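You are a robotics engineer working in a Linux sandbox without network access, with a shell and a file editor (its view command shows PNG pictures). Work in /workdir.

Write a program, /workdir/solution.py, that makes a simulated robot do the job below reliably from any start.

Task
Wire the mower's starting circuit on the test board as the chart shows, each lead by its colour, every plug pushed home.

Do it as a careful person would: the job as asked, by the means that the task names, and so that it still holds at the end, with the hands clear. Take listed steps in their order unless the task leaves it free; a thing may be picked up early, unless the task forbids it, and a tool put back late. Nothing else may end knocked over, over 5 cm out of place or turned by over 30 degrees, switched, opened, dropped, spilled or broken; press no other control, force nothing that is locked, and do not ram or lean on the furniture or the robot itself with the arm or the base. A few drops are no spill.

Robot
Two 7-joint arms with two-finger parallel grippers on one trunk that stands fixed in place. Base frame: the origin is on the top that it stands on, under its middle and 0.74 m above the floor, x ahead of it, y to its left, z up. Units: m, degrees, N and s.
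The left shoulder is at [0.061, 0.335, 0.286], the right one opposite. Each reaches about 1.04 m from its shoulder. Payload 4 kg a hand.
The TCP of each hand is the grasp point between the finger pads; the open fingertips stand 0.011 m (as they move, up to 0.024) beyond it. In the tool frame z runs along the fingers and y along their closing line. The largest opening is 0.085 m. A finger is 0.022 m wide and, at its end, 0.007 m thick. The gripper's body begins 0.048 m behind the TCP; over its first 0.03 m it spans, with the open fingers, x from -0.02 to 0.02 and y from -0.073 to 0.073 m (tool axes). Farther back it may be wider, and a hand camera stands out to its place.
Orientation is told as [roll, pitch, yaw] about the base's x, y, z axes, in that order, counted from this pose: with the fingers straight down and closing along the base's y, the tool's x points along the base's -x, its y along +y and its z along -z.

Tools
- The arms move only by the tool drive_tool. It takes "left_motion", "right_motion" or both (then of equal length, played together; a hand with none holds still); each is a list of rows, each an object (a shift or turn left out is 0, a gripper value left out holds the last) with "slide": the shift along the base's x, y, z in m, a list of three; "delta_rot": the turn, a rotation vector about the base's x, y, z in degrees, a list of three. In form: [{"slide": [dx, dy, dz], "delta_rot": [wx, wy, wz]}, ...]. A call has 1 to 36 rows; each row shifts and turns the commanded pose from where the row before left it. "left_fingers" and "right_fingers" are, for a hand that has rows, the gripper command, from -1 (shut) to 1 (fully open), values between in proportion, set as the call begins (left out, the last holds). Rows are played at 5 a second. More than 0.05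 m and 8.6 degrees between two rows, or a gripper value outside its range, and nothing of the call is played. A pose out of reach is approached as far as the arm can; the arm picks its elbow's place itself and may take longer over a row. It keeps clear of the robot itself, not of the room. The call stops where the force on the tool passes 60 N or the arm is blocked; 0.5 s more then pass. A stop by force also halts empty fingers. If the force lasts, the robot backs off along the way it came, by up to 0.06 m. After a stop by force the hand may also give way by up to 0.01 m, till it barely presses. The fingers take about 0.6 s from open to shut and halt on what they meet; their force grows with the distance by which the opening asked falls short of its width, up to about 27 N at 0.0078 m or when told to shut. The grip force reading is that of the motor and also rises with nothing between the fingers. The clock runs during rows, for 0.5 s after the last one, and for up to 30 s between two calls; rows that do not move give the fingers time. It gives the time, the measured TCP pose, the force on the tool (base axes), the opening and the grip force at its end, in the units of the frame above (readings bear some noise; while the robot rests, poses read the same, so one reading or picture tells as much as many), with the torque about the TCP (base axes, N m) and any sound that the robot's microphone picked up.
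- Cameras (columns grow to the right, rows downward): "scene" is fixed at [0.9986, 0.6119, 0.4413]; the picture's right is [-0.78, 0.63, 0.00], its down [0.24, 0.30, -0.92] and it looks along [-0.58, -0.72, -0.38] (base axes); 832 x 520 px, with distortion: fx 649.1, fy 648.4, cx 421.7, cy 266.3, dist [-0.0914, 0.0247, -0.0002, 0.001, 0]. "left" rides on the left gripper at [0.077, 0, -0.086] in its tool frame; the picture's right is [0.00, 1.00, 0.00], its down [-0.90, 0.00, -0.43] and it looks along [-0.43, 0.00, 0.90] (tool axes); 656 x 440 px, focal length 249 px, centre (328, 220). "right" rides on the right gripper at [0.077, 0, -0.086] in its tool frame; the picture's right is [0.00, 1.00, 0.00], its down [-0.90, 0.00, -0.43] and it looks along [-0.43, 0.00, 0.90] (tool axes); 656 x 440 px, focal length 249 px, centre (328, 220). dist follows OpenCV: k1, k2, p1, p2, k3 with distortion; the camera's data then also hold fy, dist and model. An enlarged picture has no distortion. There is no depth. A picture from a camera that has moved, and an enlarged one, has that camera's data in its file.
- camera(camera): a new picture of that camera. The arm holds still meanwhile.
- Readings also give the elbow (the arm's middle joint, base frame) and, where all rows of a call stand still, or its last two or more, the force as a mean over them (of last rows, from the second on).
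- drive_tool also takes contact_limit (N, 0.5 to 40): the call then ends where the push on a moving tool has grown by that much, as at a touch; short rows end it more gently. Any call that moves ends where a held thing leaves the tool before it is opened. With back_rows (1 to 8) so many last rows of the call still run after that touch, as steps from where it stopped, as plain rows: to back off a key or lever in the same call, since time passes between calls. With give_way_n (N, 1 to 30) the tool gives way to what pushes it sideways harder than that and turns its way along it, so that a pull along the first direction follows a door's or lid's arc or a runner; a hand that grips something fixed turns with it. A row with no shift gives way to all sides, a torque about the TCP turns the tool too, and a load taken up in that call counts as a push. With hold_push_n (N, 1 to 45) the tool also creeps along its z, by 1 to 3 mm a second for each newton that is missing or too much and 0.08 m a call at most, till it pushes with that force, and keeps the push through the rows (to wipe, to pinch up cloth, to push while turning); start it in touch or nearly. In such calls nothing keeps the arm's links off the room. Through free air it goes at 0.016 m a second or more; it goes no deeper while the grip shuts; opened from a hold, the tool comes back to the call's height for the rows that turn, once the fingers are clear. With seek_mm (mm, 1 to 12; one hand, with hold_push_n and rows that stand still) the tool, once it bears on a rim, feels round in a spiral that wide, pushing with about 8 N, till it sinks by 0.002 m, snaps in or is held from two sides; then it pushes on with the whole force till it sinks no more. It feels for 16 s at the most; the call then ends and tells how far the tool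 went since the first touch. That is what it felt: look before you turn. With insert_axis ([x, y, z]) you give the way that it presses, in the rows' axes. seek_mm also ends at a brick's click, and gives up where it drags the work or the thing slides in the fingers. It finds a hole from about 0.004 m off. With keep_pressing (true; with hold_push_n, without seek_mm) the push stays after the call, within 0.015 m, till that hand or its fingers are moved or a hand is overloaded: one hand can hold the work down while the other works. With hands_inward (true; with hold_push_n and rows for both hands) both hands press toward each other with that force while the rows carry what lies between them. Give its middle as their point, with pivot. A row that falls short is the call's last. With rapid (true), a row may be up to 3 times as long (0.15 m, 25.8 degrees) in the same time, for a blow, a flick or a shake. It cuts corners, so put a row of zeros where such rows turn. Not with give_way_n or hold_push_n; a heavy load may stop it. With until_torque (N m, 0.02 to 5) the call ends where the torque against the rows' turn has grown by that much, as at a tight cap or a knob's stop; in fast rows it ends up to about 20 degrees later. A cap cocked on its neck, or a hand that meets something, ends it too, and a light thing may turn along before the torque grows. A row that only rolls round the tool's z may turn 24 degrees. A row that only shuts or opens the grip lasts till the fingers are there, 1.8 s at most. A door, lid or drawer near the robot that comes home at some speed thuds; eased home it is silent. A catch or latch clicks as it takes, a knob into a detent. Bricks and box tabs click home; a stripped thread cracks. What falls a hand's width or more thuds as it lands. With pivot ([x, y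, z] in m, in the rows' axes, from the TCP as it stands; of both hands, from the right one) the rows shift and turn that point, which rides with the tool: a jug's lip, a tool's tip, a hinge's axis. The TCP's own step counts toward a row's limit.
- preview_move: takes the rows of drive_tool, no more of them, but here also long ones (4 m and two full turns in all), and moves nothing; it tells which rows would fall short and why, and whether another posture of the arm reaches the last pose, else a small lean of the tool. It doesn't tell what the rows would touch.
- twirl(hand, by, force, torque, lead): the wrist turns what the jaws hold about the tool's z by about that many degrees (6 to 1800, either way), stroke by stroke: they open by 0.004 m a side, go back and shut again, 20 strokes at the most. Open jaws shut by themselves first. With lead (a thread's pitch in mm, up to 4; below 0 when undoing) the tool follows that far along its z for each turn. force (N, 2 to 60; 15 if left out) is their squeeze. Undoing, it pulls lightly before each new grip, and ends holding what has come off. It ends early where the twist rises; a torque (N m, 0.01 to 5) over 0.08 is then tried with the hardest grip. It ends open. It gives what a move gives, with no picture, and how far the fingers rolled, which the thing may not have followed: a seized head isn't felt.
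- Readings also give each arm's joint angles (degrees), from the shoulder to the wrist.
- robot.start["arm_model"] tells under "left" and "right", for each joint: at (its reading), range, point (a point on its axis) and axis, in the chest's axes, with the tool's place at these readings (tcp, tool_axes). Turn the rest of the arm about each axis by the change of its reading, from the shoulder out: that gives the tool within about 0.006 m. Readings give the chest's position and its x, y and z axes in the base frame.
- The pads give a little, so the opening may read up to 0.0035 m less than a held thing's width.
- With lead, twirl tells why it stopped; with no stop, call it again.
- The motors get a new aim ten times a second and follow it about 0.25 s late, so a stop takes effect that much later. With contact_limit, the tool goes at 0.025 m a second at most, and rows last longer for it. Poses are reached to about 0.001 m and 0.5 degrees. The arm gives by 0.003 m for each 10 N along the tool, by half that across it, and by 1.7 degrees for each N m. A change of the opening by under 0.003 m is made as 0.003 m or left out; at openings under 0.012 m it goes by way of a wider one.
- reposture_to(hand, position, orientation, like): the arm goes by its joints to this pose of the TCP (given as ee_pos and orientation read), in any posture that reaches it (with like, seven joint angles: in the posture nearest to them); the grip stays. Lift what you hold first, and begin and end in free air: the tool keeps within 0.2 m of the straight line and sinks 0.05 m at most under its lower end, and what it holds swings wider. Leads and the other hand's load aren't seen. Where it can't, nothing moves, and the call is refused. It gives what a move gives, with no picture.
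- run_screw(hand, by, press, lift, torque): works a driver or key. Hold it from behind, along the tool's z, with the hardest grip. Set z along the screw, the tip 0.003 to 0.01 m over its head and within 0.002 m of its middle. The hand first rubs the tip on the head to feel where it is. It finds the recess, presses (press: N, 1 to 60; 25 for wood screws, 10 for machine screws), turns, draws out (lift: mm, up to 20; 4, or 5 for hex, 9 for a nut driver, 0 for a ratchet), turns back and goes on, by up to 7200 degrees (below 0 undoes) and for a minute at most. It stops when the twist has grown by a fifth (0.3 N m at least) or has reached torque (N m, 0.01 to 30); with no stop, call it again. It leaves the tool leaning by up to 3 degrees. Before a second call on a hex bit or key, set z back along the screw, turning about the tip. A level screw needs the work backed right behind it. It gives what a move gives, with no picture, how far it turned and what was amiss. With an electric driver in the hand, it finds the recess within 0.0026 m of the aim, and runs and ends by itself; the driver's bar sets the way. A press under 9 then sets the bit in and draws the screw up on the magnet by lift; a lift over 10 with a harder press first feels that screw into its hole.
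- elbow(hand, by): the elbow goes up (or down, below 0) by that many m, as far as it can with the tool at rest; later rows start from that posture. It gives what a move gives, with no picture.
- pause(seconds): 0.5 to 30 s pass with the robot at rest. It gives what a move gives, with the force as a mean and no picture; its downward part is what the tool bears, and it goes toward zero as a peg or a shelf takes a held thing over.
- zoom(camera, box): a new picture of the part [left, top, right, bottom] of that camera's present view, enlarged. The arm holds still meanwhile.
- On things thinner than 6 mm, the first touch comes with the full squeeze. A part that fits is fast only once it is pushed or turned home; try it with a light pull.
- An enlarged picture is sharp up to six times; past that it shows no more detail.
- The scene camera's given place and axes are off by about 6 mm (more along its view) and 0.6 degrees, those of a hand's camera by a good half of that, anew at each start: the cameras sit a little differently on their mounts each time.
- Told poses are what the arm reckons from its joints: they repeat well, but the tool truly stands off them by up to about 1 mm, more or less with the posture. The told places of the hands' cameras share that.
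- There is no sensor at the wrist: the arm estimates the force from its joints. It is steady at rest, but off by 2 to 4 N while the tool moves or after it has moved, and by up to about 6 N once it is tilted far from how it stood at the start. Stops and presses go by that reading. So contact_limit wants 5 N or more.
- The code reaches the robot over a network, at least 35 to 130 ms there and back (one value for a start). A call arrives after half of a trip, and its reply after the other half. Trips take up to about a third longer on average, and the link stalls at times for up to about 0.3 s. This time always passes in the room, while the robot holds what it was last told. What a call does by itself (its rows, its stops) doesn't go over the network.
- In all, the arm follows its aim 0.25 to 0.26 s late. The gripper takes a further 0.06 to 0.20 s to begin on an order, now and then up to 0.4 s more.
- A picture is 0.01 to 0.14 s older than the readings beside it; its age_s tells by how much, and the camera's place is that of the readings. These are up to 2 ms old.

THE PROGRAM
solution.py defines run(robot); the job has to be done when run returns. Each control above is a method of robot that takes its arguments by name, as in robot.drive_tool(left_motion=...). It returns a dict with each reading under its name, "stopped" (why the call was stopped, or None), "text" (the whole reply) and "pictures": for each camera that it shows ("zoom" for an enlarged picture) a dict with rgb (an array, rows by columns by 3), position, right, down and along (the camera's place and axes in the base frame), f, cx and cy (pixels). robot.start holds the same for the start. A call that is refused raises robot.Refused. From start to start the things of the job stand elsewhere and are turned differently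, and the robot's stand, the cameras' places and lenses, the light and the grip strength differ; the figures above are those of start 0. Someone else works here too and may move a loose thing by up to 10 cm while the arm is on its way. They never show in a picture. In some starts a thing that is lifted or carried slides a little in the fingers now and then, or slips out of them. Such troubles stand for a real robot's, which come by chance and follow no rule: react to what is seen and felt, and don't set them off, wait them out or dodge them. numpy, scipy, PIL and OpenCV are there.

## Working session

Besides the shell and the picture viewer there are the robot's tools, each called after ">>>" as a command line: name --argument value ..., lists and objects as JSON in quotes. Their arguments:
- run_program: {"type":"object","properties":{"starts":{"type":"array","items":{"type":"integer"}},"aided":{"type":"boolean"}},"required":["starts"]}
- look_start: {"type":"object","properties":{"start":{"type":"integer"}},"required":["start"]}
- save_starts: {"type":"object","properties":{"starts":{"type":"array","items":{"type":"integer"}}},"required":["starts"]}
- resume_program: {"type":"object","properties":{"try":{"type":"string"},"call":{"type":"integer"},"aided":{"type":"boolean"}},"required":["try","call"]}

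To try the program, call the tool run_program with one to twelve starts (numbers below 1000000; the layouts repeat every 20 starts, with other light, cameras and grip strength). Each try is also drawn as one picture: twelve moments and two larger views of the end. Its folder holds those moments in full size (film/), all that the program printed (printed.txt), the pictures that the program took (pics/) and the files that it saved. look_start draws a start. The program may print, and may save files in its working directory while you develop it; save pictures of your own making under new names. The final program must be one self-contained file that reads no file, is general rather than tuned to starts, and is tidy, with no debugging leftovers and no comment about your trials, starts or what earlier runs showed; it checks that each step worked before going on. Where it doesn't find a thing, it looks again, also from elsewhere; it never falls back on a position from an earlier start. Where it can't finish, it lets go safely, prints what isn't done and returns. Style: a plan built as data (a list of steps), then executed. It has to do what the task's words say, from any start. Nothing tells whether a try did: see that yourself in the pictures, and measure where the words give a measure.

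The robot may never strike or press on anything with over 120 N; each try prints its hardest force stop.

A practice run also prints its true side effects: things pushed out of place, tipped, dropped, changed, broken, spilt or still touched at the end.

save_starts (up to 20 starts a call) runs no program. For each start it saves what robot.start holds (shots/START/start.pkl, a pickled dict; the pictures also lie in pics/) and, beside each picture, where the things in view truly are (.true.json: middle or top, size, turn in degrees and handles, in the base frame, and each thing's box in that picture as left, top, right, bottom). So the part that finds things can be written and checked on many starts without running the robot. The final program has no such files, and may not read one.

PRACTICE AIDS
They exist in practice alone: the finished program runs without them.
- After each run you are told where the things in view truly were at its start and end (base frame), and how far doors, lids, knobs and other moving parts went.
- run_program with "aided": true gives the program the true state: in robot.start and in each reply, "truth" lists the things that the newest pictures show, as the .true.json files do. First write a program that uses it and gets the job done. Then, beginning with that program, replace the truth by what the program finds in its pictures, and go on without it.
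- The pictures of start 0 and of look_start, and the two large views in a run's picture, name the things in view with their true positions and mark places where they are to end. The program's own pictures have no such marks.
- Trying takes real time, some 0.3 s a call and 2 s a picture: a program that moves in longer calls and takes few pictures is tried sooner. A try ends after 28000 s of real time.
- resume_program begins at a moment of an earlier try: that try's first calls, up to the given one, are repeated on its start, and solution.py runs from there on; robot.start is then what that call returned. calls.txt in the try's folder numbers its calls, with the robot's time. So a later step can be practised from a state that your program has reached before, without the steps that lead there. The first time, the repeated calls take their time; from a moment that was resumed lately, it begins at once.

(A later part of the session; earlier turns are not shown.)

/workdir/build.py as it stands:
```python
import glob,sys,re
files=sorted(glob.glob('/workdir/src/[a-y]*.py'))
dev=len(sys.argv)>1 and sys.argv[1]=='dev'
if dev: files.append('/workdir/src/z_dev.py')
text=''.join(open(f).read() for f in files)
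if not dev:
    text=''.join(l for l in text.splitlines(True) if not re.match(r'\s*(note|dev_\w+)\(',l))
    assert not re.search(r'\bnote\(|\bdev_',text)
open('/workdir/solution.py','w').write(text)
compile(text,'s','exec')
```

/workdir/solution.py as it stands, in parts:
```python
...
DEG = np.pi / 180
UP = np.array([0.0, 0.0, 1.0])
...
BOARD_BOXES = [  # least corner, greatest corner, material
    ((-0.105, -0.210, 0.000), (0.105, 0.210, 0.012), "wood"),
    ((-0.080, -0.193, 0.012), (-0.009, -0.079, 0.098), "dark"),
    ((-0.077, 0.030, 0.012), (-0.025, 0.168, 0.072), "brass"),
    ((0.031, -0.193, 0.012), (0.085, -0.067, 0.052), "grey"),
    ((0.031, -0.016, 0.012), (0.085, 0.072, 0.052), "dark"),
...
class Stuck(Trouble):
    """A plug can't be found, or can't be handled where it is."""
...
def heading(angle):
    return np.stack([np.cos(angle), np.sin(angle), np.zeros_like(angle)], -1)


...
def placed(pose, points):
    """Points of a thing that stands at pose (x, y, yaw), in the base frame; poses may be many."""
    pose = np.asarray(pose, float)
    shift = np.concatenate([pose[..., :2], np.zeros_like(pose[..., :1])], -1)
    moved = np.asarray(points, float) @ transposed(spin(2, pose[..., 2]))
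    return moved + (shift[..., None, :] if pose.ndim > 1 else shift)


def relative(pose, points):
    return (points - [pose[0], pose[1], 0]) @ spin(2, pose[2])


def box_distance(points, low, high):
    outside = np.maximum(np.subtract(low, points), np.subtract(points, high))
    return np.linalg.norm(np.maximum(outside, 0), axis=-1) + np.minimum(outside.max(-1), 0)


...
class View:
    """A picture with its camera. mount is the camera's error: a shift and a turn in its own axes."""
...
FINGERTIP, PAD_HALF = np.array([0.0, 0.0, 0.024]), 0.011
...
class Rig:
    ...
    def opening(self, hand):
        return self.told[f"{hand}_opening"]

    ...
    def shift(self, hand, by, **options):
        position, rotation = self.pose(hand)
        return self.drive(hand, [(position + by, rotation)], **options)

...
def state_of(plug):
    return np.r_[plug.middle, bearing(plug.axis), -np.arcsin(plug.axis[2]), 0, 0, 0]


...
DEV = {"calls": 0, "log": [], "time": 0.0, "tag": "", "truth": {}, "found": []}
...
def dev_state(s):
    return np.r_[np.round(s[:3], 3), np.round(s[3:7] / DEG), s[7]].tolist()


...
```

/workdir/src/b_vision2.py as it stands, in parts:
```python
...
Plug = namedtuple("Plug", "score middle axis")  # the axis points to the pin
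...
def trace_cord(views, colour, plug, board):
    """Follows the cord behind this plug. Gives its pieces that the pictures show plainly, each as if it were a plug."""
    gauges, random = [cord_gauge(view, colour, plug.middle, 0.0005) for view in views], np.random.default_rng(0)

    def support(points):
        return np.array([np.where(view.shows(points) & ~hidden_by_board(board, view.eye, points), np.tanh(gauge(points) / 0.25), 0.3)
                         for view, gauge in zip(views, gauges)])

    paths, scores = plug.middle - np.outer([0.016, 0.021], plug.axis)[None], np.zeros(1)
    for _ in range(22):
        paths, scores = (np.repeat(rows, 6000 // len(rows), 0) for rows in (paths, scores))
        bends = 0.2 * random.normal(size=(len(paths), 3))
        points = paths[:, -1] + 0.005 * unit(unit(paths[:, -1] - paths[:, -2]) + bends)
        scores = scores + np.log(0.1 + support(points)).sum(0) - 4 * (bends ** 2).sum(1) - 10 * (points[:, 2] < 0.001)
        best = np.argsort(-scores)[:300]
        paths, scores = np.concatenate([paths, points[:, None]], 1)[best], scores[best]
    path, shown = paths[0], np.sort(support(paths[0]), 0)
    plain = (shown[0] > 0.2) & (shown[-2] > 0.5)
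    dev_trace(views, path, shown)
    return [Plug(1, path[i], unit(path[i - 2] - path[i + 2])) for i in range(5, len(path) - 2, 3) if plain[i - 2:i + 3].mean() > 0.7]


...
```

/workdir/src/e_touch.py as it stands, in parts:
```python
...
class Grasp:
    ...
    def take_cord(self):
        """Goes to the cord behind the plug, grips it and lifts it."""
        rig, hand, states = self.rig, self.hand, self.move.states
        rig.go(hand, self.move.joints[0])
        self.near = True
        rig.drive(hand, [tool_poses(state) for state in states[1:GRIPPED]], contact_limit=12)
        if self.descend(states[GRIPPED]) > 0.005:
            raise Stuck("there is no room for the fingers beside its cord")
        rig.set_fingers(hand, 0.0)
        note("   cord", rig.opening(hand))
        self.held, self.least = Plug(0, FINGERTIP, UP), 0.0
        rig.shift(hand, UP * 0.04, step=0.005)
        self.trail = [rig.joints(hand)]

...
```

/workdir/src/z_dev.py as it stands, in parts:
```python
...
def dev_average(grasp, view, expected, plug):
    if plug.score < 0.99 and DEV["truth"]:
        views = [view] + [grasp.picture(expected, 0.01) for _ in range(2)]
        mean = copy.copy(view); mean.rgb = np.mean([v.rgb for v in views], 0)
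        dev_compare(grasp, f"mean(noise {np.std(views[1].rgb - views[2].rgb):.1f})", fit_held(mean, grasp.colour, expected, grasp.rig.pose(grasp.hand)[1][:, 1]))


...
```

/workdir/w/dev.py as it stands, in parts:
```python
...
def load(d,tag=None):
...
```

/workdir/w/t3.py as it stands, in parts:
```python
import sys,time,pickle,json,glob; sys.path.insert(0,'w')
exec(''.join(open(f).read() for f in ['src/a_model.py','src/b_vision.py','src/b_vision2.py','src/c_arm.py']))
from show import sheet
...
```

View /workdir/w/a.png

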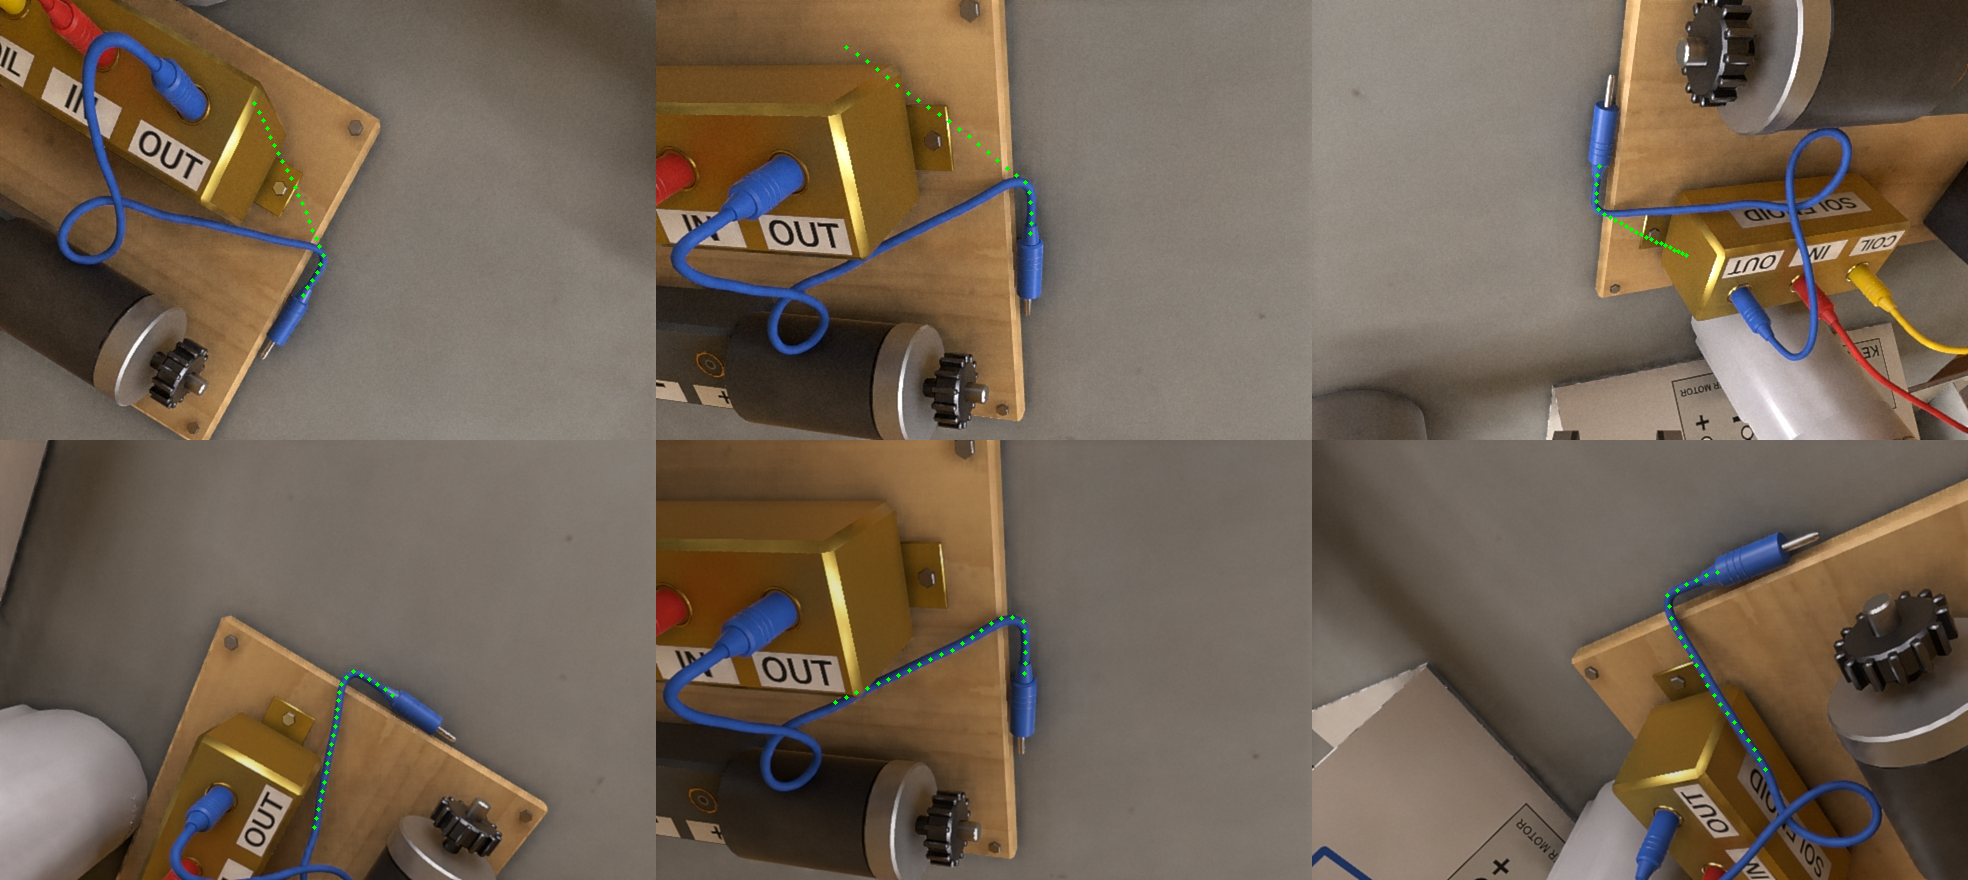

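```bash
cd /workdir; python3 - <<'EOF'
def sub(path, old, new):
    s=open(path).read(); assert s.count(old)==1,(path,old,s.count(old)); open(path,'w').write(s.replace(old,new))
sub('src/b_vision2.py','''        bends = 0.2 * random.normal(size=(len(paths), 3))
''','''        bends = random.uniform(0.05, 0.5, (len(paths), 1)) * random.normal(size=(len(paths), 3))
''')
sub('src/b_vision2.py','''        scores = scores + np.log(0.1 + support(points)).sum(0) - 4 * (bends ** 2).sum(1) - 10 * (points[:, 2] < 0.001)
''','''        sunk = np.min([points[:, 2]] + [box_distance(relative(board, points), *box[:2]) for box in BOARD_BOXES], 0) < 0
        scores = scores + np.log(0.1 + support(points)).sum(0) - 2 * (bends ** 2).sum(1) - 5 * sunk
''')
sub('src/e_touch.py','''        self.held, self.least = Plug(0, FINGERTIP, UP), 0.0
        rig.shift(hand, UP * 0.04, step=0.005)
''','''        if abs(rig.opening(hand) - 0.0032) > 0.002:
            raise Stuck(f"the fingers shut to {rig.opening(hand):.4f} m, which isn't a cord alone")
        self.held, self.least = Plug(0, FINGERTIP, UP), 0.001
        rig.shift(hand, UP * 0.04, step=0.005)
''')
sub('src/e_touch.py','''        note("   cord", rig.opening(hand))
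''','')
EOF
python3 build.py dev; cat > w/t47.py <<'EOF'
import sys,time,os
os.chdir('/workdir/w')
exec(open('/workdir/solution.py').read())
def note(*a): print(*a)
E=[]
with open('/workdir/runs/039_start435/log.pkl','rb') as f:
    while True:
        try: E.append(pickle.load(f))
        except EOFError: break
T=[e for e in E if e['tag'].startswith('tow')]
tiles=[]
for k,(p,y) in enumerate((([0.008, 0.216, 0.006],-4),([0.01, 0.217, 0.006],-6))):
    es=T[3*k:3*k+3]
    views=[View({**e['picture'],'rgb':cv2.imdecode(e['picture']['rgb'],1)},e['mount']) for e in es]
    DEV['calls']=k; t=time.time()
    r=trace_cord(views,'blue',Plug(1,placed(es[0]['board'],p),heading(np.array(y*DEG))),es[0]['board'])
    print(time.time()-t,[dev_state(state_of(q))[:5] for q in r])
EOF
python3 w/t47.py; sed -n '/^62[0-9] /p;/^63[0-9] /p;/^64[0-5] /p' runs/039_start435/moves.txt | cut -c1-150
```

```text
trace [[9, 10, 10, 10, 10, 10, 10, 8, 10, 10, 10, 10, 10, 10, 10, 10, 10, 10, 10, 10, 3, 6, 10, 10], [9, 10, 10, 10, 10, 10, 10, 10, 10, 10, 10, 10, 10, 10, 10, 10, 10, 10, 10, 10, 10, 10, 10, 10], [9, 10, 10, 10, 10, 10, 10, 10, 10, 10, 10, 10, 10, 10, 10, 10, 10, 10, 10, 10, 10, 10, 10, 10]] z [6.0, 6.0, 6.0, 7.0, 7.0, 10.0, 13.0, 16.0, 19.0, 21.0, 23.0, 25.0, 27.0, 30.0, 32.0, 34.0, 36.0, 39.0, 41.0, 44.0, 47.0, 50.0, 53.0, 56.0]
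0.40308070182800293 [[0.18, -0.183, 0.01, 38.0, 35.0], [0.18, -0.194, 0.019, 107.0, 30.0], [0.185, -0.207, 0.025, 112.0, 25.0], [0.19, -0.219, 0.032, 111.0, 27.0], [0.195, -0.232, 0.039, 108.0, 30.0], [0.199, -0.244, 0.047, 115.0, 34.0]]
trace [[6, 9, 10, 10, 10, 10, 10, 9, 10, 10, 10, 10, 10, 10, 10, 10, 10, 10, 10, 10, 4, 3, 10, 10], [7, 10, 10, 10, 10, 10, 10, 10, 10, 10, 10, 10, 10, 10, 10, 10, 10, 10, 10, 10, 10, 10, 10, 10], [8, 10, 10, 10, 10, 10, 10, 10, 10, 10, 10, 10, 10, 10, 10, 10, 10, 10, 10, 10, 10, 10, 10, 10]] z [6.0, 6.0, 6.0, 6.0, 7.0, 8.0, 11.0, 14.0, 16.0, 18.0, 21.0, 23.0, 26.0, 28.0, 31.0, 33.0, 35.0, 37.0, 39.0, 41.0, 43.0, 45.0, 47.0, 49.0]
0.41643834114074707 [[0.182, -0.181, 0.008, 32.0, 27.0], [0.18, -0.192, 0.016, 105.0, 29.0], [0.186, -0.204, 0.023, 116.0, 29.0], [0.191, -0.216, 0.031, 113.0, 28.0], [0.196, -0.229, 0.037, 110.0, 24.0], [0.2, -0.242, 0.043, 108.0, 23.0]]
620 t1159.5 repos left [0.5682, 0.4942, 0.4997] [-2.4, 34.3, -155.1] F[-2.4, 0.6, -0.8] op 0.022 0.0 q[-15.1, 7.5, -2.8, 72.9, 10.6, 66.7, -14.6] [ 1.
621 t1162.6 repos left [0.6185, 0.135, 0.4353] [0.4, 39.7, 172.1] F[-2.5, -0.2, 2.0] op 0.022 0.1 q[20.9, 11.9, -4.3, 82.5, 15.2, 48.1, -23.1] [ 1.  0
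622 t1165.0 repos left [0.3977, -0.2006, 0.3689] [5.9, 43.8, 138.7] F[-1.1, -1.6, 2.2] op 0.022 0.0 q[57.4, 16.5, -5.2, 91.8, 20.1, 29.7, -31.8] [ 2. 
623 t1167.3 repos left [0.2134, -0.1809, 0.1081] [0.2, 19.6, 120.8] F[0.1, -1.5, 0.8] op 0.022 0.0 q[75.9, 33.0, -0.6, 106.5, 15.4, 22.3, -30.4] [ 1. 
624 t1170.3 drive left [0.1819, -0.1992, 0.0825] [-0.2, 19.5, 120.1] F[-0.2, -0.6, 2.1] op 0.022 0.1 q[82.5, 36.8, 2.4, 105.3, 16.3, 20.5, -35.4]   {"
625 t1171.3 drive left [0.1831, -0.1973, 0.0581] [0.1, 20.1, 120.7] F[-0.3, -1.1, 0.7] op 0.022 0.1 q[83.8, 39.4, 4.4, 107.1, 16.8, 15.4, -37.0]   {"l
626 t1174.0 drive left [0.183, -0.1997, 0.0421] [-0.1, 19.7, 120.6] F[0.5, -0.4, 1.7] op 0.022 0.0 q[84.1, 41.5, 4.9, 106.6, 16.8, 14.1, -37.3]   {"le
627 t1175.6 drive left [0.183, -0.1996, 0.0433] [-0.1, 19.7, 120.6] F[0.4, -0.4, 1.3] op 0.0032 23.4 q[84.1, 41.4, 4.8, 106.6, 16.8, 14.3, -37.3]   {"
628 t1178.1 drive left [0.1829, -0.1989, 0.0826] [-0.1, 19.7, 120.6] F[-0.4, -1.3, -0.1] op 0.0032 22.5 q[82.8, 36.8, 2.8, 105.5, 16.1, 20.1, -35.7]  
629 t1180.0 repos left [0.1859, -0.1965, 0.1222] [0.0, 19.8, 124.7] F[-0.4, -1.4, 1.3] op 0.0032 23.0 q[81.2, 32.7, -0.1, 103.3, 19.0, 27.4, -41.6] [ 
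630 t1181.0 repos left [0.2058, -0.1846, 0.1225] [-0.1, 19.7, 128.7] F[-1.5, -1.5, 0.8] op 0.0032 23.0 q[80.3, 32.2, 1.5, 104.3, 18.5, 27.2, -43.2] [-
631 t1182.1 repos left [0.2257, -0.1722, 0.1225] [-0.1, 19.8, 133.0] F[-0.8, -2.0, 0.7] op 0.0032 22.9 q[77.5, 31.8, 0.1, 105.1, 21.9, 27.6, -48.5] [-
632 t1183.0 repos left [0.2456, -0.1605, 0.123] [0.3, 19.8, 137.3] F[-1.6, -0.7, 1.2] op 0.0032 22.8 q[76.0, 31.3, 1.3, 105.9, 21.1, 27.3, -49.7] [-1.
633 t1184.0 repos left [0.2664, -0.1482, 0.1227] [0.2, 19.8, 141.3] F[-1.0, -1.5, 0.1] op 0.0032 23.1 q[73.6, 31.2, 1.0, 106.3, 22.5, 27.6, -52.7] [-0
634 t1185.0 repos left [0.2859, -0.1368, 0.1023] [0.2, 20.2, 145.4] F[-1.3, -1.3, 1.2] op 0.0032 23.2 q[71.3, 33.3, 0.5, 107.8, 27.8, 25.0, -60.2] [-0
635 t1186.2 repos left [0.2891, -0.1345, 0.0823] [0.1, 20.0, 149.5] F[-1.6, -1.0, 1.6] op 0.0032 22.9 q[71.8, 35.9, 0.9, 107.8, 31.5, 24.1, -68.2] [-1
636 t1187.2 drive left [0.2897, -0.1347, 0.0577] [0.1, 20.0, 149.5] F[-0.5, -0.6, 2.6] op 0.0032 22.9 q[73.5, 38.8, 3.4, 108.6, 32.7, 20.2, -70.3]   {
637 t1189.8 drive left [0.2899, -0.1341, 0.0442] [0.1, 20.0, 149.5] F[-1.4, -0.6, 2.9] op 0.0032 22.5 q[74.4, 40.4, 4.8, 109.1, 33.2, 17.9, -71.3]   {
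638 t1191.3 drive left [0.2898, -0.134, 0.0442] [0.1, 20.0, 149.5] F[-1.1, -0.4, 2.6] op 0.0224 0.3 q[74.4, 40.4, 4.8, 109.1, 33.2, 17.9, -71.3]   {"l
639 t1197.7 drive left [0.2688, -0.1215, 0.17] [0.1, 20.0, 149.5] F[-1.3, -0.9, 0.7] op 0.0224 0.1 q[70.7, 25.1, -3.5, 106.0, 25.6, 36.8, -62.2]   {"l
640 t1200.3 repos left [0.4934, 0.0901, 0.2238] [-5.2, 16.5, 177.0] F[-0.7, -0.6, 0.5] op 0.0224 0.0 q[35.9, 22.5, -1.8, 97.1, 18.5, 51.1, -45.7] [-0.
641 t1202.8 repos left [0.5391, 0.3749, 0.2819] [-7.1, 10.6, -156.1] F[-0.3, -1.6, -0.9] op 0.0224 0.1 q[1.2, 20.0, -0.4, 87.9, 12.1, 66.0, -30.5] [-1
642 t1205.2 repos left [0.4191, 0.6123, 0.3439] [-5.0, 4.7, -131.6] F[0.9, -1.5, 0.0] op 0.0224 0.0 q[-33.0, 17.3, 1.9, 79.3, 5.4, 80.1, -14.6] [-2.  
643 t1207.7 repos left [0.2058, 0.726, 0.4098] [0.0, 0.0, -110.0] F[1.4, -0.8, 1.2] op 0.0224 0.1 q[-67.4, 14.9, 3.6, 70.2, -0.9, 94.9, 0.9] [-3.  0. 
644 t1212.2 repos right [0.3328, -0.554, 0.2946] [-17.5, 9.3, -166.9] F[-0.5, -1.0, -2.6] op 0.0224 0.1 q[-52.5, 15.5, 0.7, 94.1, -15.5, 83.4, 71.2] [
645 t1216.5 repos right [0.3371, -0.3431, 0.2217] [-0.1, 36.6, -89.6] F[2.3, 0.9, -0.6] op 0.0224 0.0 q[-36.7, 16.2, -1.4, 118.1, -30.1, 71.8, 142.1] 
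```

```bash
cd /workdir; sed -i 's/^DEV_LIMIT = .*/DEV_LIMIT = 8/; s/if plug.score < 0.99 and DEV\["truth"\]:/if False:/' src/z_dev.py; python3 build.py dev; ls exp.py scan.txt force.txt 2>&1
```

```text
ls: cannot access 'exp.py': No such file or directory
ls: cannot access 'scan.txt': No such file or directory
ls: cannot access 'force.txt': No such file or directory
```

>>> run_program --starts '[600,606,705,707,709,711,714,715,716,717,718,719]' --aided true

```text
start 600: the program ran to its end; ended at 857 s after 511 calls; force stops 0; side effects: none; picture: runs/040_start600/film.png
truly, at the start (base frame, m): red lead middle [0.424, -0.547, 0.001]; red plug middle [0.546, -0.518, 0.006], turned 115.0 degrees; red plug middle [0.526, -0.475, 0.006], turned 115.0 degrees; blue lead middle [0.338, 0.18, 0.003]; blue plug middle [0.432, 0.141, 0.006], turned 84.0 degrees; blue plug middle [0.437, 0.189, 0.006], turned 84.0 degrees; black lead middle [0.418, -0.359, 0.003]; black plug middle [0.535, -0.403, 0.006], turned 81.0 degrees; black plug middle [0.543, -0.355, 0.006], turned 81.0 degrees; yellow lead middle [0.338, 0.284, 0.003]; yellow plug middle [0.458, 0.276, 0.006], turned 98.0 degrees; yellow plug middle [0.452, 0.324, 0.006], turned 98.0 degrees; wiring chart middle [0.189, 0.011, 0.133], turned 91.0 degrees
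truly, at the end (base frame, m): red lead middle [0.319, -0.099, 0.155]; red plug middle [0.361, -0.201, 0.109], turned 136.0 degrees; red plug middle [0.356, 0.0, 0.083], turned -149.0 degrees; blue lead middle [0.415, 0.033, 0.149]; blue plug middle [0.356, 0.046, 0.083], turned 63.0 degrees; blue plug middle [0.466, -0.047, 0.063], turned 94.0 degrees; black lead middle [0.394, -0.21, 0.119]; black plug middle [0.466, -0.093, 0.063], turned 21.0 degrees; black plug middle [0.361, -0.269, 0.109], turned -16.0 degrees; yellow lead middle [0.382, -0.129, 0.132]; yellow plug middle [0.466, -0.188, 0.063], turned 9.0 degrees; yellow plug middle [0.356, -0.046, 0.083], turned 70.0 degrees
All four leads are wired as the chart shows.
plugged 8 doubted {} failures [0, 0, 0, 0]

start 606: the program ran to its end; ended at 1700 s after 930 calls; force stops 0; side effects: none; picture: runs/040_start606/film.png
truly, at the start (base frame, m): red lead middle [0.109, -0.839, 0.003]; red plug middle [0.233, -0.838, 0.006], turned 98.0 degrees; red plug middle [0.226, -0.79, 0.006], turned 98.0 degrees; blue lead middle [0.149, -0.223, 0.003]; blue plug middle [0.253, -0.243, 0.006], turned 92.0 degrees; blue plug middle [0.251, -0.195, 0.006], turned 92.0 degrees; black lead middle [0.219, -0.775, 0.003]; black plug middle [0.341, -0.789, 0.006], turned 88.0 degrees; black plug middle [0.343, -0.742, 0.006], turned 88.0 degrees; yellow lead middle [0.252, -0.11, 0.003]; yellow plug middle [0.372, -0.112, 0.006], turned 100.0 degrees; yellow plug middle [0.364, -0.065, 0.006], turned 100.0 degrees; wiring chart middle [-0.066, -0.627, 0.133], turned 102.0 degrees; rusty rewind spring middle [0.332, 0.09, 0.006], turned 90.0 degrees
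truly, at the end (base frame, m): red lead middle [0.118, -0.498, 0.171]; red plug middle [0.156, -0.4, 0.083], turned 21.0 degrees; red plug middle [0.161, -0.601, 0.11], turned 111.0 degrees; blue lead middle [0.203, -0.417, 0.152]; blue plug middle [0.156, -0.354, 0.083], turned 119.0 degrees; blue plug middle [0.266, -0.447, 0.063], turned -163.0 degrees; black lead middle [0.082, -0.662, 0.097]; black plug middle [0.161, -0.669, 0.109], turned 14.0 degrees; black plug middle [0.152, -0.628, 0.104], turned 31.0 degrees; yellow lead middle [0.265, -0.4, 0.07]; yellow plug middle [0.371, -0.51, 0.006], turned -149.0 degrees; yellow plug middle [0.156, -0.446, 0.083], turned 0.0 degrees; wiring chart middle [-0.066, -0.627, 0.133], turned 102.0 degrees
TROUBLE in wire the yellow lead it took too many attempts
aborted in wire the black lead
plugged 6 doubted {} failures [6, 0, 0, 3]

start 705: the program ran to its end; ended at 2089 s after 1102 calls; force stops 0; side effects: none; picture: runs/040_start705/film.png
truly, at the start (base frame, m): red lead middle [0.163, -0.916, 0.003]; red plug middle [0.287, -0.925, 0.006], turned 97.0 degrees; red plug middle [0.282, -0.878, 0.006], turned 97.0 degrees; blue lead middle [0.122, -0.231, 0.003]; blue plug middle [0.226, -0.251, 0.006], turned 92.0 degrees; blue plug middle [0.224, -0.203, 0.006], turned 92.0 degrees; black lead middle [0.252, -0.736, 0.003]; black plug middle [0.369, -0.767, 0.006], turned 77.0 degrees; black plug middle [0.379, -0.72, 0.006], turned 77.0 degrees; yellow lead middle [0.259, -0.198, 0.003]; yellow plug middle [0.37, -0.241, 0.006], turned 117.0 degrees; yellow plug middle [0.348, -0.198, 0.006], turned 117.0 degrees; rusty rewind spring middle [0.332, 0.09, 0.006], turned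 90.0 degrees; yellow scrap tray middle [0.142, 0.06, 0.014], turned 90.0 degrees; rope reel middle [0.212, 0.21, 0.014], turned 90.0 degrees
truly, at the end (base frame, m): red lead middle [0.112, -0.502, 0.133]; red plug middle [0.161, -0.601, 0.11], turned 108.0 degrees; red plug middle [0.156, -0.4, 0.084], turned 165.0 degrees; blue lead middle [0.213, -0.399, 0.076]; blue plug middle [0.266, -0.447, 0.063], turned 51.0 degrees; blue plug middle [0.156, -0.354, 0.083], turned 52.0 degrees; black lead middle [0.215, -0.62, 0.094]; black plug middle [0.266, -0.493, 0.063], turned 8.0 degrees; black plug middle [0.161, -0.669, 0.109], turned 109.0 degrees; yellow lead middle [0.217, -0.482, 0.087]; yellow plug middle [0.266, -0.588, 0.063], turned 145.0 degrees; yellow plug middle [0.156, -0.446, 0.083], turned 119.0 degrees
TROUBLE in wire the blue lead it took too many attempts
All four leads are wired as the chart shows.
plugged 8 doubted {} failures [0, 0, 3, 0]

start 707: the program ran to its end; ended at 2456 s after 1348 calls; force stops 0; side effects: tb blue lead a on the floor; tb blue lead b on the floor; picture: runs/040_start707/film.png
truly, at the start (base frame, m): red lead middle [0.161, -0.848, 0.003]; red plug middle [0.276, -0.897, 0.006], turned 78.0 degrees; red plug middle [0.286, -0.85, 0.006], turned 78.0 degrees; blue lead middle [0.119, -0.246, 0.003]; blue plug middle [0.223, -0.259, 0.006], turned 96.0 degrees; blue plug middle [0.219, -0.212, 0.006], turned 96.0 degrees; black lead middle [0.261, -0.818, 0.003]; black plug middle [0.386, -0.837, 0.006], turned 121.0 degrees; black plug middle [0.362, -0.796, 0.006], turned 121.0 degrees; yellow lead middle [0.137, -0.052, 0.003]; yellow plug middle [0.239, -0.112, 0.006],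 turned 68.0 degrees; yellow plug middle [0.257, -0.068, 0.006], turned 68.0 degrees; rusty rewind spring middle [0.332, 0.09, 0.006], turned 90.0 degrees; wiring chart middle [-0.1, -0.627, 0.133], turned 102.0 degrees; yellow scrap tray middle [0.142, 0.06, 0.014], turned 90.0 degrees; rope reel middle [0.212, 0.21, 0.014], turned 90.0 degrees
truly, at the end (base frame, m): red lead middle [0.119, -0.503, 0.129]; red plug middle [0.161, -0.601, 0.109], turned 94.0 degrees; red plug middle [0.156, -0.4, 0.083], turned 179.0 degrees; blue lead middle [0.474, -0.382, -0.722]; blue plug middle [0.357, -0.446, -0.734], turned 157.0 degrees; black lead middle [0.273, -0.599, 0.121]; black plug middle [0.161, -0.669, 0.109], turned -1.0 degrees; black plug middle [0.266, -0.493, 0.064], turned -19.0 degrees; yellow lead middle [0.214, -0.477, 0.089]; yellow plug middle [0.266, -0.588, 0.063], turned -105.0 degrees; yellow plug middle [0.156, -0.446, 0.083], turned 69.0 degrees
TROUBLE in wire the blue lead it took too many attempts
aborted in wire the blue lead
plugged 6 doubted {} failures [0, 1, 6, 2]

start 709: the program ran to its end; ended at 1195 s after 722 calls; force stops 0; side effects: none; picture: runs/040_start709/film.png
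truly, at the start (base frame, m): red lead middle [0.232, -0.842, 0.003]; red plug middle [0.334, -0.898, 0.006], turned 57.0 degrees; red plug middle [0.36, -0.858, 0.006], turned 57.0 degrees; blue lead middle [0.299, -0.262, 0.003]; blue plug middle [0.363, -0.343, 0.006], turned 94.0 degrees; blue plug middle [0.36, -0.295, 0.006], turned 94.0 degrees; black lead middle [0.12, -0.775, 0.003]; black plug middle [0.239, -0.814, 0.006], turned 83.0 degrees; black plug middle [0.245, -0.766, 0.006], turned 83.0 degrees; yellow lead middle [0.185, -0.141, 0.003]; yellow plug middle [0.305, -0.132, 0.006], turned 106.0 degrees; yellow plug middle [0.292, -0.085, 0.006], turned 106.0 degrees; rusty rewind spring middle [0.332, 0.09, 0.006], turned 90.0 degrees; yellow scrap tray middle [0.142, 0.06, 0.014], turned 90.0 degrees; rope reel middle [0.212, 0.21, 0.014], turned 90.0 degrees
truly, at the end (base frame, m): red lead middle [0.121, -0.503, 0.161]; red plug middle [0.161, -0.601, 0.109], turned 122.0 degrees; red plug middle [0.156, -0.4, 0.083], turned -164.0 degrees; blue lead middle [0.215, -0.352, 0.106]; blue plug middle [0.266, -0.447, 0.063], turned 17.0 degrees; blue plug middle [0.156, -0.354, 0.084], turned 125.0 degrees; black lead middle [0.203, -0.566, 0.173]; black plug middle [0.266, -0.493, 0.063], turned 16.0 degrees; black plug middle [0.161, -0.669, 0.109], turned 111.0 degrees; yellow lead middle [0.207, -0.476, 0.09]; yellow plug middle [0.156, -0.446, 0.083], turned 132.0 degrees; yellow plug middle [0.266, -0.588, 0.063], turned 125.0 degrees; wiring chart middle [-0.086, -0.612, 0.133], turned 89.0 degrees
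All four leads are wired as the chart shows.
plugged 8 doubted {} failures [0, 0, 1, 0]

start 711: the program ran to its end; ended at 1653 s after 880 calls; force stops 0; side effects: none; picture: runs/040_start711/film.png
truly, at the start (base frame, m): red lead middle [0.441, -0.526, 0.003]; red plug middle [0.566, -0.519, 0.006], turned 104.0 degrees; red plug middle [0.554, -0.472, 0.006], turned 104.0 degrees; blue lead middle [0.479, 0.2, 0.003]; blue plug middle [0.576, 0.162, 0.006], turned 78.0 degrees; blue plug middle [0.586, 0.209, 0.006], turned 78.0 degrees; black lead middle [0.37, -0.416, 0.003]; black plug middle [0.494, -0.401, 0.006], turned 107.0 degrees; black plug middle [0.48, -0.355, 0.006], turned 107.0 degrees; yellow lead middle [0.33, 0.326, 0.003]; yellow plug middle [0.413, 0.239, 0.006], turned 55.0 degrees; yellow plug middle [0.44, 0.279, 0.006], turned 55.0 degrees; wiring chart middle [0.168, 0.005, 0.133], turned 87.0 degrees
truly, at the end (base frame, m): red lead middle [0.318, -0.101, 0.137]; red plug middle [0.361, -0.201, 0.109], turned 154.0 degrees; red plug middle [0.356, 0.0, 0.083], turned -135.0 degrees; blue lead middle [0.377, 0.244, 0.005]; blue plug middle [0.348, 0.306, 0.007], turned 77.0 degrees; blue plug middle [0.45, 0.316, 0.006], turned -139.0 degrees; black lead middle [0.379, -0.155, 0.141]; black plug middle [0.466, -0.093, 0.063], turned 15.0 degrees; black plug middle [0.361, -0.269, 0.109], turned -14.0 degrees; yellow lead middle [0.401, -0.076, 0.094]; yellow plug middle [0.356, -0.046, 0.083], turned 53.0 degrees; yellow plug middle [0.466, -0.188, 0.063], turned -153.0 degrees; leaflet middle [0.093, 0.79, 0.133], turned 90.0 degrees
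TROUBLE in wire the blue lead it took too many attempts
aborted in wire the blue lead
plugged 6 doubted {} failures [0, 0, 9, 0]

start 714: the program ran to its end; ended at 2299 s after 1223 calls; force stops 0; side effects: none; picture: runs/040_start714/film.png
truly, at the start (base frame, m): red lead middle [0.158, -0.863, 0.003]; red plug middle [0.272, -0.915, 0.006], turned 77.0 degrees; red plug middle [0.283, -0.868, 0.006], turned 77.0 degrees; blue lead middle [0.098, -0.168, 0.003]; blue plug middle [0.204, -0.163, 0.006], turned 106.0 degrees; blue plug middle [0.19, -0.117, 0.006], turned 106.0 degrees; black lead middle [0.246, -0.781, 0.003]; black plug middle [0.368, -0.806, 0.006], turned 89.0 degrees; black plug middle [0.369, -0.758, 0.006], turned 89.0 degrees; yellow lead middle [0.246, -0.144, 0.003]; yellow plug middle [0.364, -0.123, 0.006], turned 112.0 degrees; yellow plug middle [0.347, -0.078, 0.006], turned 112.0 degrees; rusty rewind spring middle [0.332, 0.09, 0.006], turned 90.0 degrees; wiring chart middle [-0.098, -0.599, 0.133], turned 88.0 degrees
truly, at the end (base frame, m): red lead middle [0.114, -0.502, 0.136]; red plug middle [0.161, -0.601, 0.109], turned 107.0 degrees; red plug middle [0.156, -0.4, 0.083], turned -160.0 degrees; blue lead middle [0.285, -0.44, 0.042]; blue plug middle [0.331, -0.555, 0.007], turned -164.0 degrees; blue plug middle [0.283, -0.443, 0.058], turned 118.0 degrees; black lead middle [0.212, -0.616, 0.099]; black plug middle [0.266, -0.493, 0.063], turned 15.0 degrees; black plug middle [0.161, -0.669, 0.109], turned 118.0 degrees; yellow lead middle [0.225, -0.496, 0.1]; yellow plug middle [0.266, -0.588, 0.063], turned 69.0 degrees; yellow plug middle [0.156, -0.446, 0.083], turned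 -42.0 degrees
TROUBLE in wire the blue lead it took too many attempts
aborted in wire the blue lead
plugged 6 doubted {} failures [2, 0, 6, 1]

start 715: the program ran to its end; ended at 1880 s after 1069 calls; force stops 13, the hardest at 79 N; side effects: tb red lead is still touched; picture: runs/040_start715/film.png
truly, at the start (base frame, m): red lead middle [0.105, -0.66, 0.003]; red plug middle [0.228, -0.682, 0.006], turned 91.0 degrees; red plug middle [0.227, -0.634, 0.006], turned 91.0 degrees; blue lead middle [0.242, -0.158, 0.003]; blue plug middle [0.35, -0.14, 0.006], turned 128.0 degrees; blue plug middle [0.321, -0.102, 0.006], turned 128.0 degrees; black lead middle [0.259, -0.737, 0.003]; black plug middle [0.377, -0.695, 0.006], turned 120.0 degrees; black plug middle [0.353, -0.654, 0.006], turned 120.0 degrees; yellow lead middle [0.179, -0.007, 0.003]; yellow plug middle [0.3, -0.004, 0.006], turned 103.0 degrees; yellow plug middle [0.289, 0.043, 0.006], turned 103.0 degrees; rusty rewind spring middle [0.332, 0.19, 0.006], turned 90.0 degrees
truly, at the end (base frame, m): red lead middle [0.144, -0.395, 0.125]; red plug middle [0.156, -0.3, 0.083], turned -40.0 degrees; red plug middle [0.161, -0.501, 0.109], turned 125.0 degrees; blue lead middle [0.212, -0.305, 0.12]; blue plug middle [0.156, -0.254, 0.083], turned 135.0 degrees; blue plug middle [0.266, -0.347, 0.063], turned 104.0 degrees; black lead middle [0.214, -0.522, 0.106]; black plug middle [0.266, -0.393, 0.063], turned 31.0 degrees; black plug middle [0.161, -0.569, 0.109], turned 108.0 degrees; yellow lead middle [0.17, -0.447, 0.12]; yellow plug middle [0.156, -0.346, 0.083], turned 75.0 degrees; yellow plug middle [0.266, -0.488, 0.063], turned -155.0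 degrees
TROUBLE in wire the red lead it took too many attempts
All four leads are wired as the chart shows.
plugged 8 doubted {} failures [0, 4, 0, 0]

start 716: the program ran to its end; ended at 1105 s after 626 calls; force stops 0; side effects: tb red lead is still touched; picture: runs/040_start716/film.png
truly, at the start (base frame, m): red lead middle [0.1, -0.816, 0.003]; red plug middle [0.224, -0.827, 0.006], turned 96.0 degrees; red plug middle [0.219, -0.779, 0.006], turned 96.0 degrees; blue lead middle [0.25, -0.163, 0.003]; blue plug middle [0.356, -0.18, 0.006], turned 100.0 degrees; blue plug middle [0.347, -0.133, 0.006], turned 100.0 degrees; black plug middle [0.277, -0.69, 0.006], turned 80.0 degrees; black plug middle [0.286, -0.643, 0.006], turned 80.0 degrees; yellow lead middle [0.2, -0.027, 0.003]; yellow plug middle [0.312, -0.07, 0.006], turned 80.0 degrees; yellow plug middle [0.32, -0.023, 0.006], turned 80.0 degrees
truly, at the end (base frame, m): red lead middle [0.118, -0.4, 0.151]; red plug middle [0.161, -0.501, 0.109], turned 103.0 degrees; red plug middle [0.156, -0.3, 0.084], turned -110.0 degrees; blue lead middle [0.327, -0.246, 0.043]; blue plug middle [0.323, -0.198, 0.011], turned -15.0 degrees; blue plug middle [0.404, -0.331, 0.006], turned 146.0 degrees; black plug middle [0.273, -0.688, 0.006], turned 75.0 degrees; black plug middle [0.286, -0.643, 0.006], turned 80.0 degrees; yellow lead middle [0.224, -0.38, 0.1]; yellow plug middle [0.156, -0.346, 0.083], turned 62.0 degrees; yellow plug middle [0.266, -0.488, 0.063], turned -147.0 degrees; rusty rewind spring middle [0.332, 0.19, 0.006], turned 90.0 degrees; yellow scrap tray middle [0.142, 0.16, 0.014], turned 90.0 degrees
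aborted in wire the blue lead
plugged 4 doubted {} failures [0, 0, 9, 0]

start 717: the program ran to its end; ended at 1279 s after 704 calls; force stops 0; side effects: none; picture: runs/040_start717/film.png
truly, at the start (base frame, m): red lead middle [0.128, -0.883, 0.002]; red plug middle [0.248, -0.846, 0.006], turned 119.0 degrees; red plug middle [0.221, -0.799, 0.006], turned 119.0 degrees; blue lead middle [0.134, -0.182, 0.003]; blue plug middle [0.229, -0.134, 0.006], turned 104.0 degrees; black lead middle [0.268, -0.785, 0.003]; black plug middle [0.384, -0.738, 0.006], turned 123.0 degrees; black plug middle [0.358, -0.698, 0.006], turned 123.0 degrees; yellow lead middle [0.259, -0.087, 0.003]; yellow plug middle [0.372, -0.128, 0.006], turned 82.0 degrees; yellow plug middle [0.379, -0.081, 0.006], turned 82.0 degrees; rusty rewind spring middle [0.332, 0.14, 0.006], turned 90.0 degrees
truly, at the end (base frame, m): red lead middle [0.214, -0.485, 0.039]; red plug middle [0.293, -0.512, 0.056], turned 141.0 degrees; red plug middle [0.194, -0.493, 0.027], turned 81.0 degrees; blue lead middle [0.127, -0.184, 0.003]; blue plug middle [0.23, -0.183, 0.006], turned 102.0 degrees; blue plug middle [0.225, -0.137, 0.006], turned 107.0 degrees; black lead middle [0.268, -0.787, 0.003]; black plug middle [0.384, -0.739, 0.006], turned 123.0 degrees; black plug middle [0.357, -0.699, 0.006], turned 123.0 degrees; yellow lead middle [0.193, -0.48, 0.08]; yellow plug middle [0.266, -0.538, 0.065], turned -63.0 degrees; yellow plug middle [0.156, -0.396, 0.083], turned 73.0 degrees; wiring chart middle [-0.11, -0.548, 0.133], turned 94.0 degrees
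aborted in wire the red lead
plugged 2 doubted {} failures [3, 6, 0, 0]

start 718: the program ran to its end; ended at 1395 s after 836 calls; force stops 1, the hardest at 61 N; side effects: none; picture: runs/040_start718/film.png
truly, at the start (base frame, m): red lead middle [0.199, -0.845, 0.001]; red plug middle [0.32, -0.812, 0.006], turned 117.0 degrees; red plug middle [0.299, -0.77, 0.006], turned 117.0 degrees; blue lead middle [0.261, -0.095, 0.003]; blue plug middle [0.359, -0.136, 0.006], turned 81.0 degrees; blue plug middle [0.366, -0.088, 0.006], turned 81.0 degrees; black lead middle [0.202, -0.655, 0.003]; black plug middle [0.316, -0.704, 0.006], turned 74.0 degrees; black plug middle [0.329, -0.658, 0.006], turned 74.0 degrees; yellow lead middle [0.191, 0.058, 0.003]; yellow plug middle [0.291, 0.006, 0.006], turned 61.0 degrees; yellow plug middle [0.314, 0.048, 0.006], turned 61.0 degrees; rusty rewind spring middle [0.332, 0.19, 0.006], turned 90.0 degrees
truly, at the end (base frame, m): red lead middle [0.126, -0.413, 0.135]; red plug middle [0.161, -0.501, 0.109], turned -25.0 degrees; red plug middle [0.156, -0.3, 0.083], turned 7.0 degrees; blue lead middle [0.206, -0.286, 0.132]; blue plug middle [0.156, -0.254, 0.083], turned 93.0 degrees; blue plug middle [0.266, -0.347, 0.063], turned -162.0 degrees; black lead middle [0.206, -0.474, 0.152]; black plug middle [0.266, -0.393, 0.064], turned 15.0 degrees; black plug middle [0.161, -0.569, 0.109], turned 106.0 degrees; yellow lead middle [0.202, -0.396, 0.09]; yellow plug middle [0.266, -0.488, 0.063], turned -61.0 degrees; yellow plug middle [0.156, -0.346, 0.083], turned 51.0 degrees
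All four leads are wired as the chart shows.
plugged 8 doubted {} failures [0, 0, 2, 0]

start 719: the program ran to its end; ended at 873 s after 521 calls; force stops 0; side effects: none; picture: runs/040_start719/film.png
truly, at the start (base frame, m): red lead middle [0.162, -0.872, 0.003]; red plug middle [0.279, -0.83, 0.006], turned 121.0 degrees; red plug middle [0.254, -0.788, 0.006], turned 120.0 degrees; blue lead middle [0.228, -0.197, 0.003]; blue plug middle [0.334, -0.184, 0.006], turned 113.0 degrees; blue plug middle [0.315, -0.14, 0.006], turned 113.0 degrees; black lead middle [0.226, -0.777, 0.003]; black plug middle [0.351, -0.788, 0.006], turned 96.0 degrees; black plug middle [0.346, -0.74, 0.006], turned 96.0 degrees; yellow lead middle [0.216, -0.021, 0.003]; yellow plug middle [0.332, -0.05, 0.006], turned 88.0 degrees; yellow plug middle [0.334, -0.003, 0.006], turned 88.0 degrees; rusty rewind spring middle [0.332, 0.14, 0.006], turned 90.0 degrees; yellow scrap tray middle [0.142, 0.11, 0.014], turned 90.0 degrees
truly, at the end (base frame, m): red lead middle [0.113, -0.452, 0.141]; red plug middle [0.161, -0.551, 0.109], turned 125.0 degrees; red plug middle [0.156, -0.35, 0.083], turned -146.0 degrees; blue lead middle [0.203, -0.369, 0.152]; blue plug middle [0.156, -0.304, 0.083], turned 116.0 degrees; blue plug middle [0.266, -0.397, 0.063], turned -163.0 degrees; black lead middle [0.186, -0.568, 0.123]; black plug middle [0.161, -0.619, 0.109], turned 115.0 degrees; black plug middle [0.266, -0.443, 0.063], turned -179.0 degrees; yellow lead middle [0.221, -0.454, 0.152]; yellow plug middle [0.266, -0.538, 0.063], turned 23.0 degrees; yellow plug middle [0.156, -0.396, 0.083], turned 55.0 degrees
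All four leads are wired as the chart shows.
plugged 8 doubted {} failures [0, 0, 0, 0]
```

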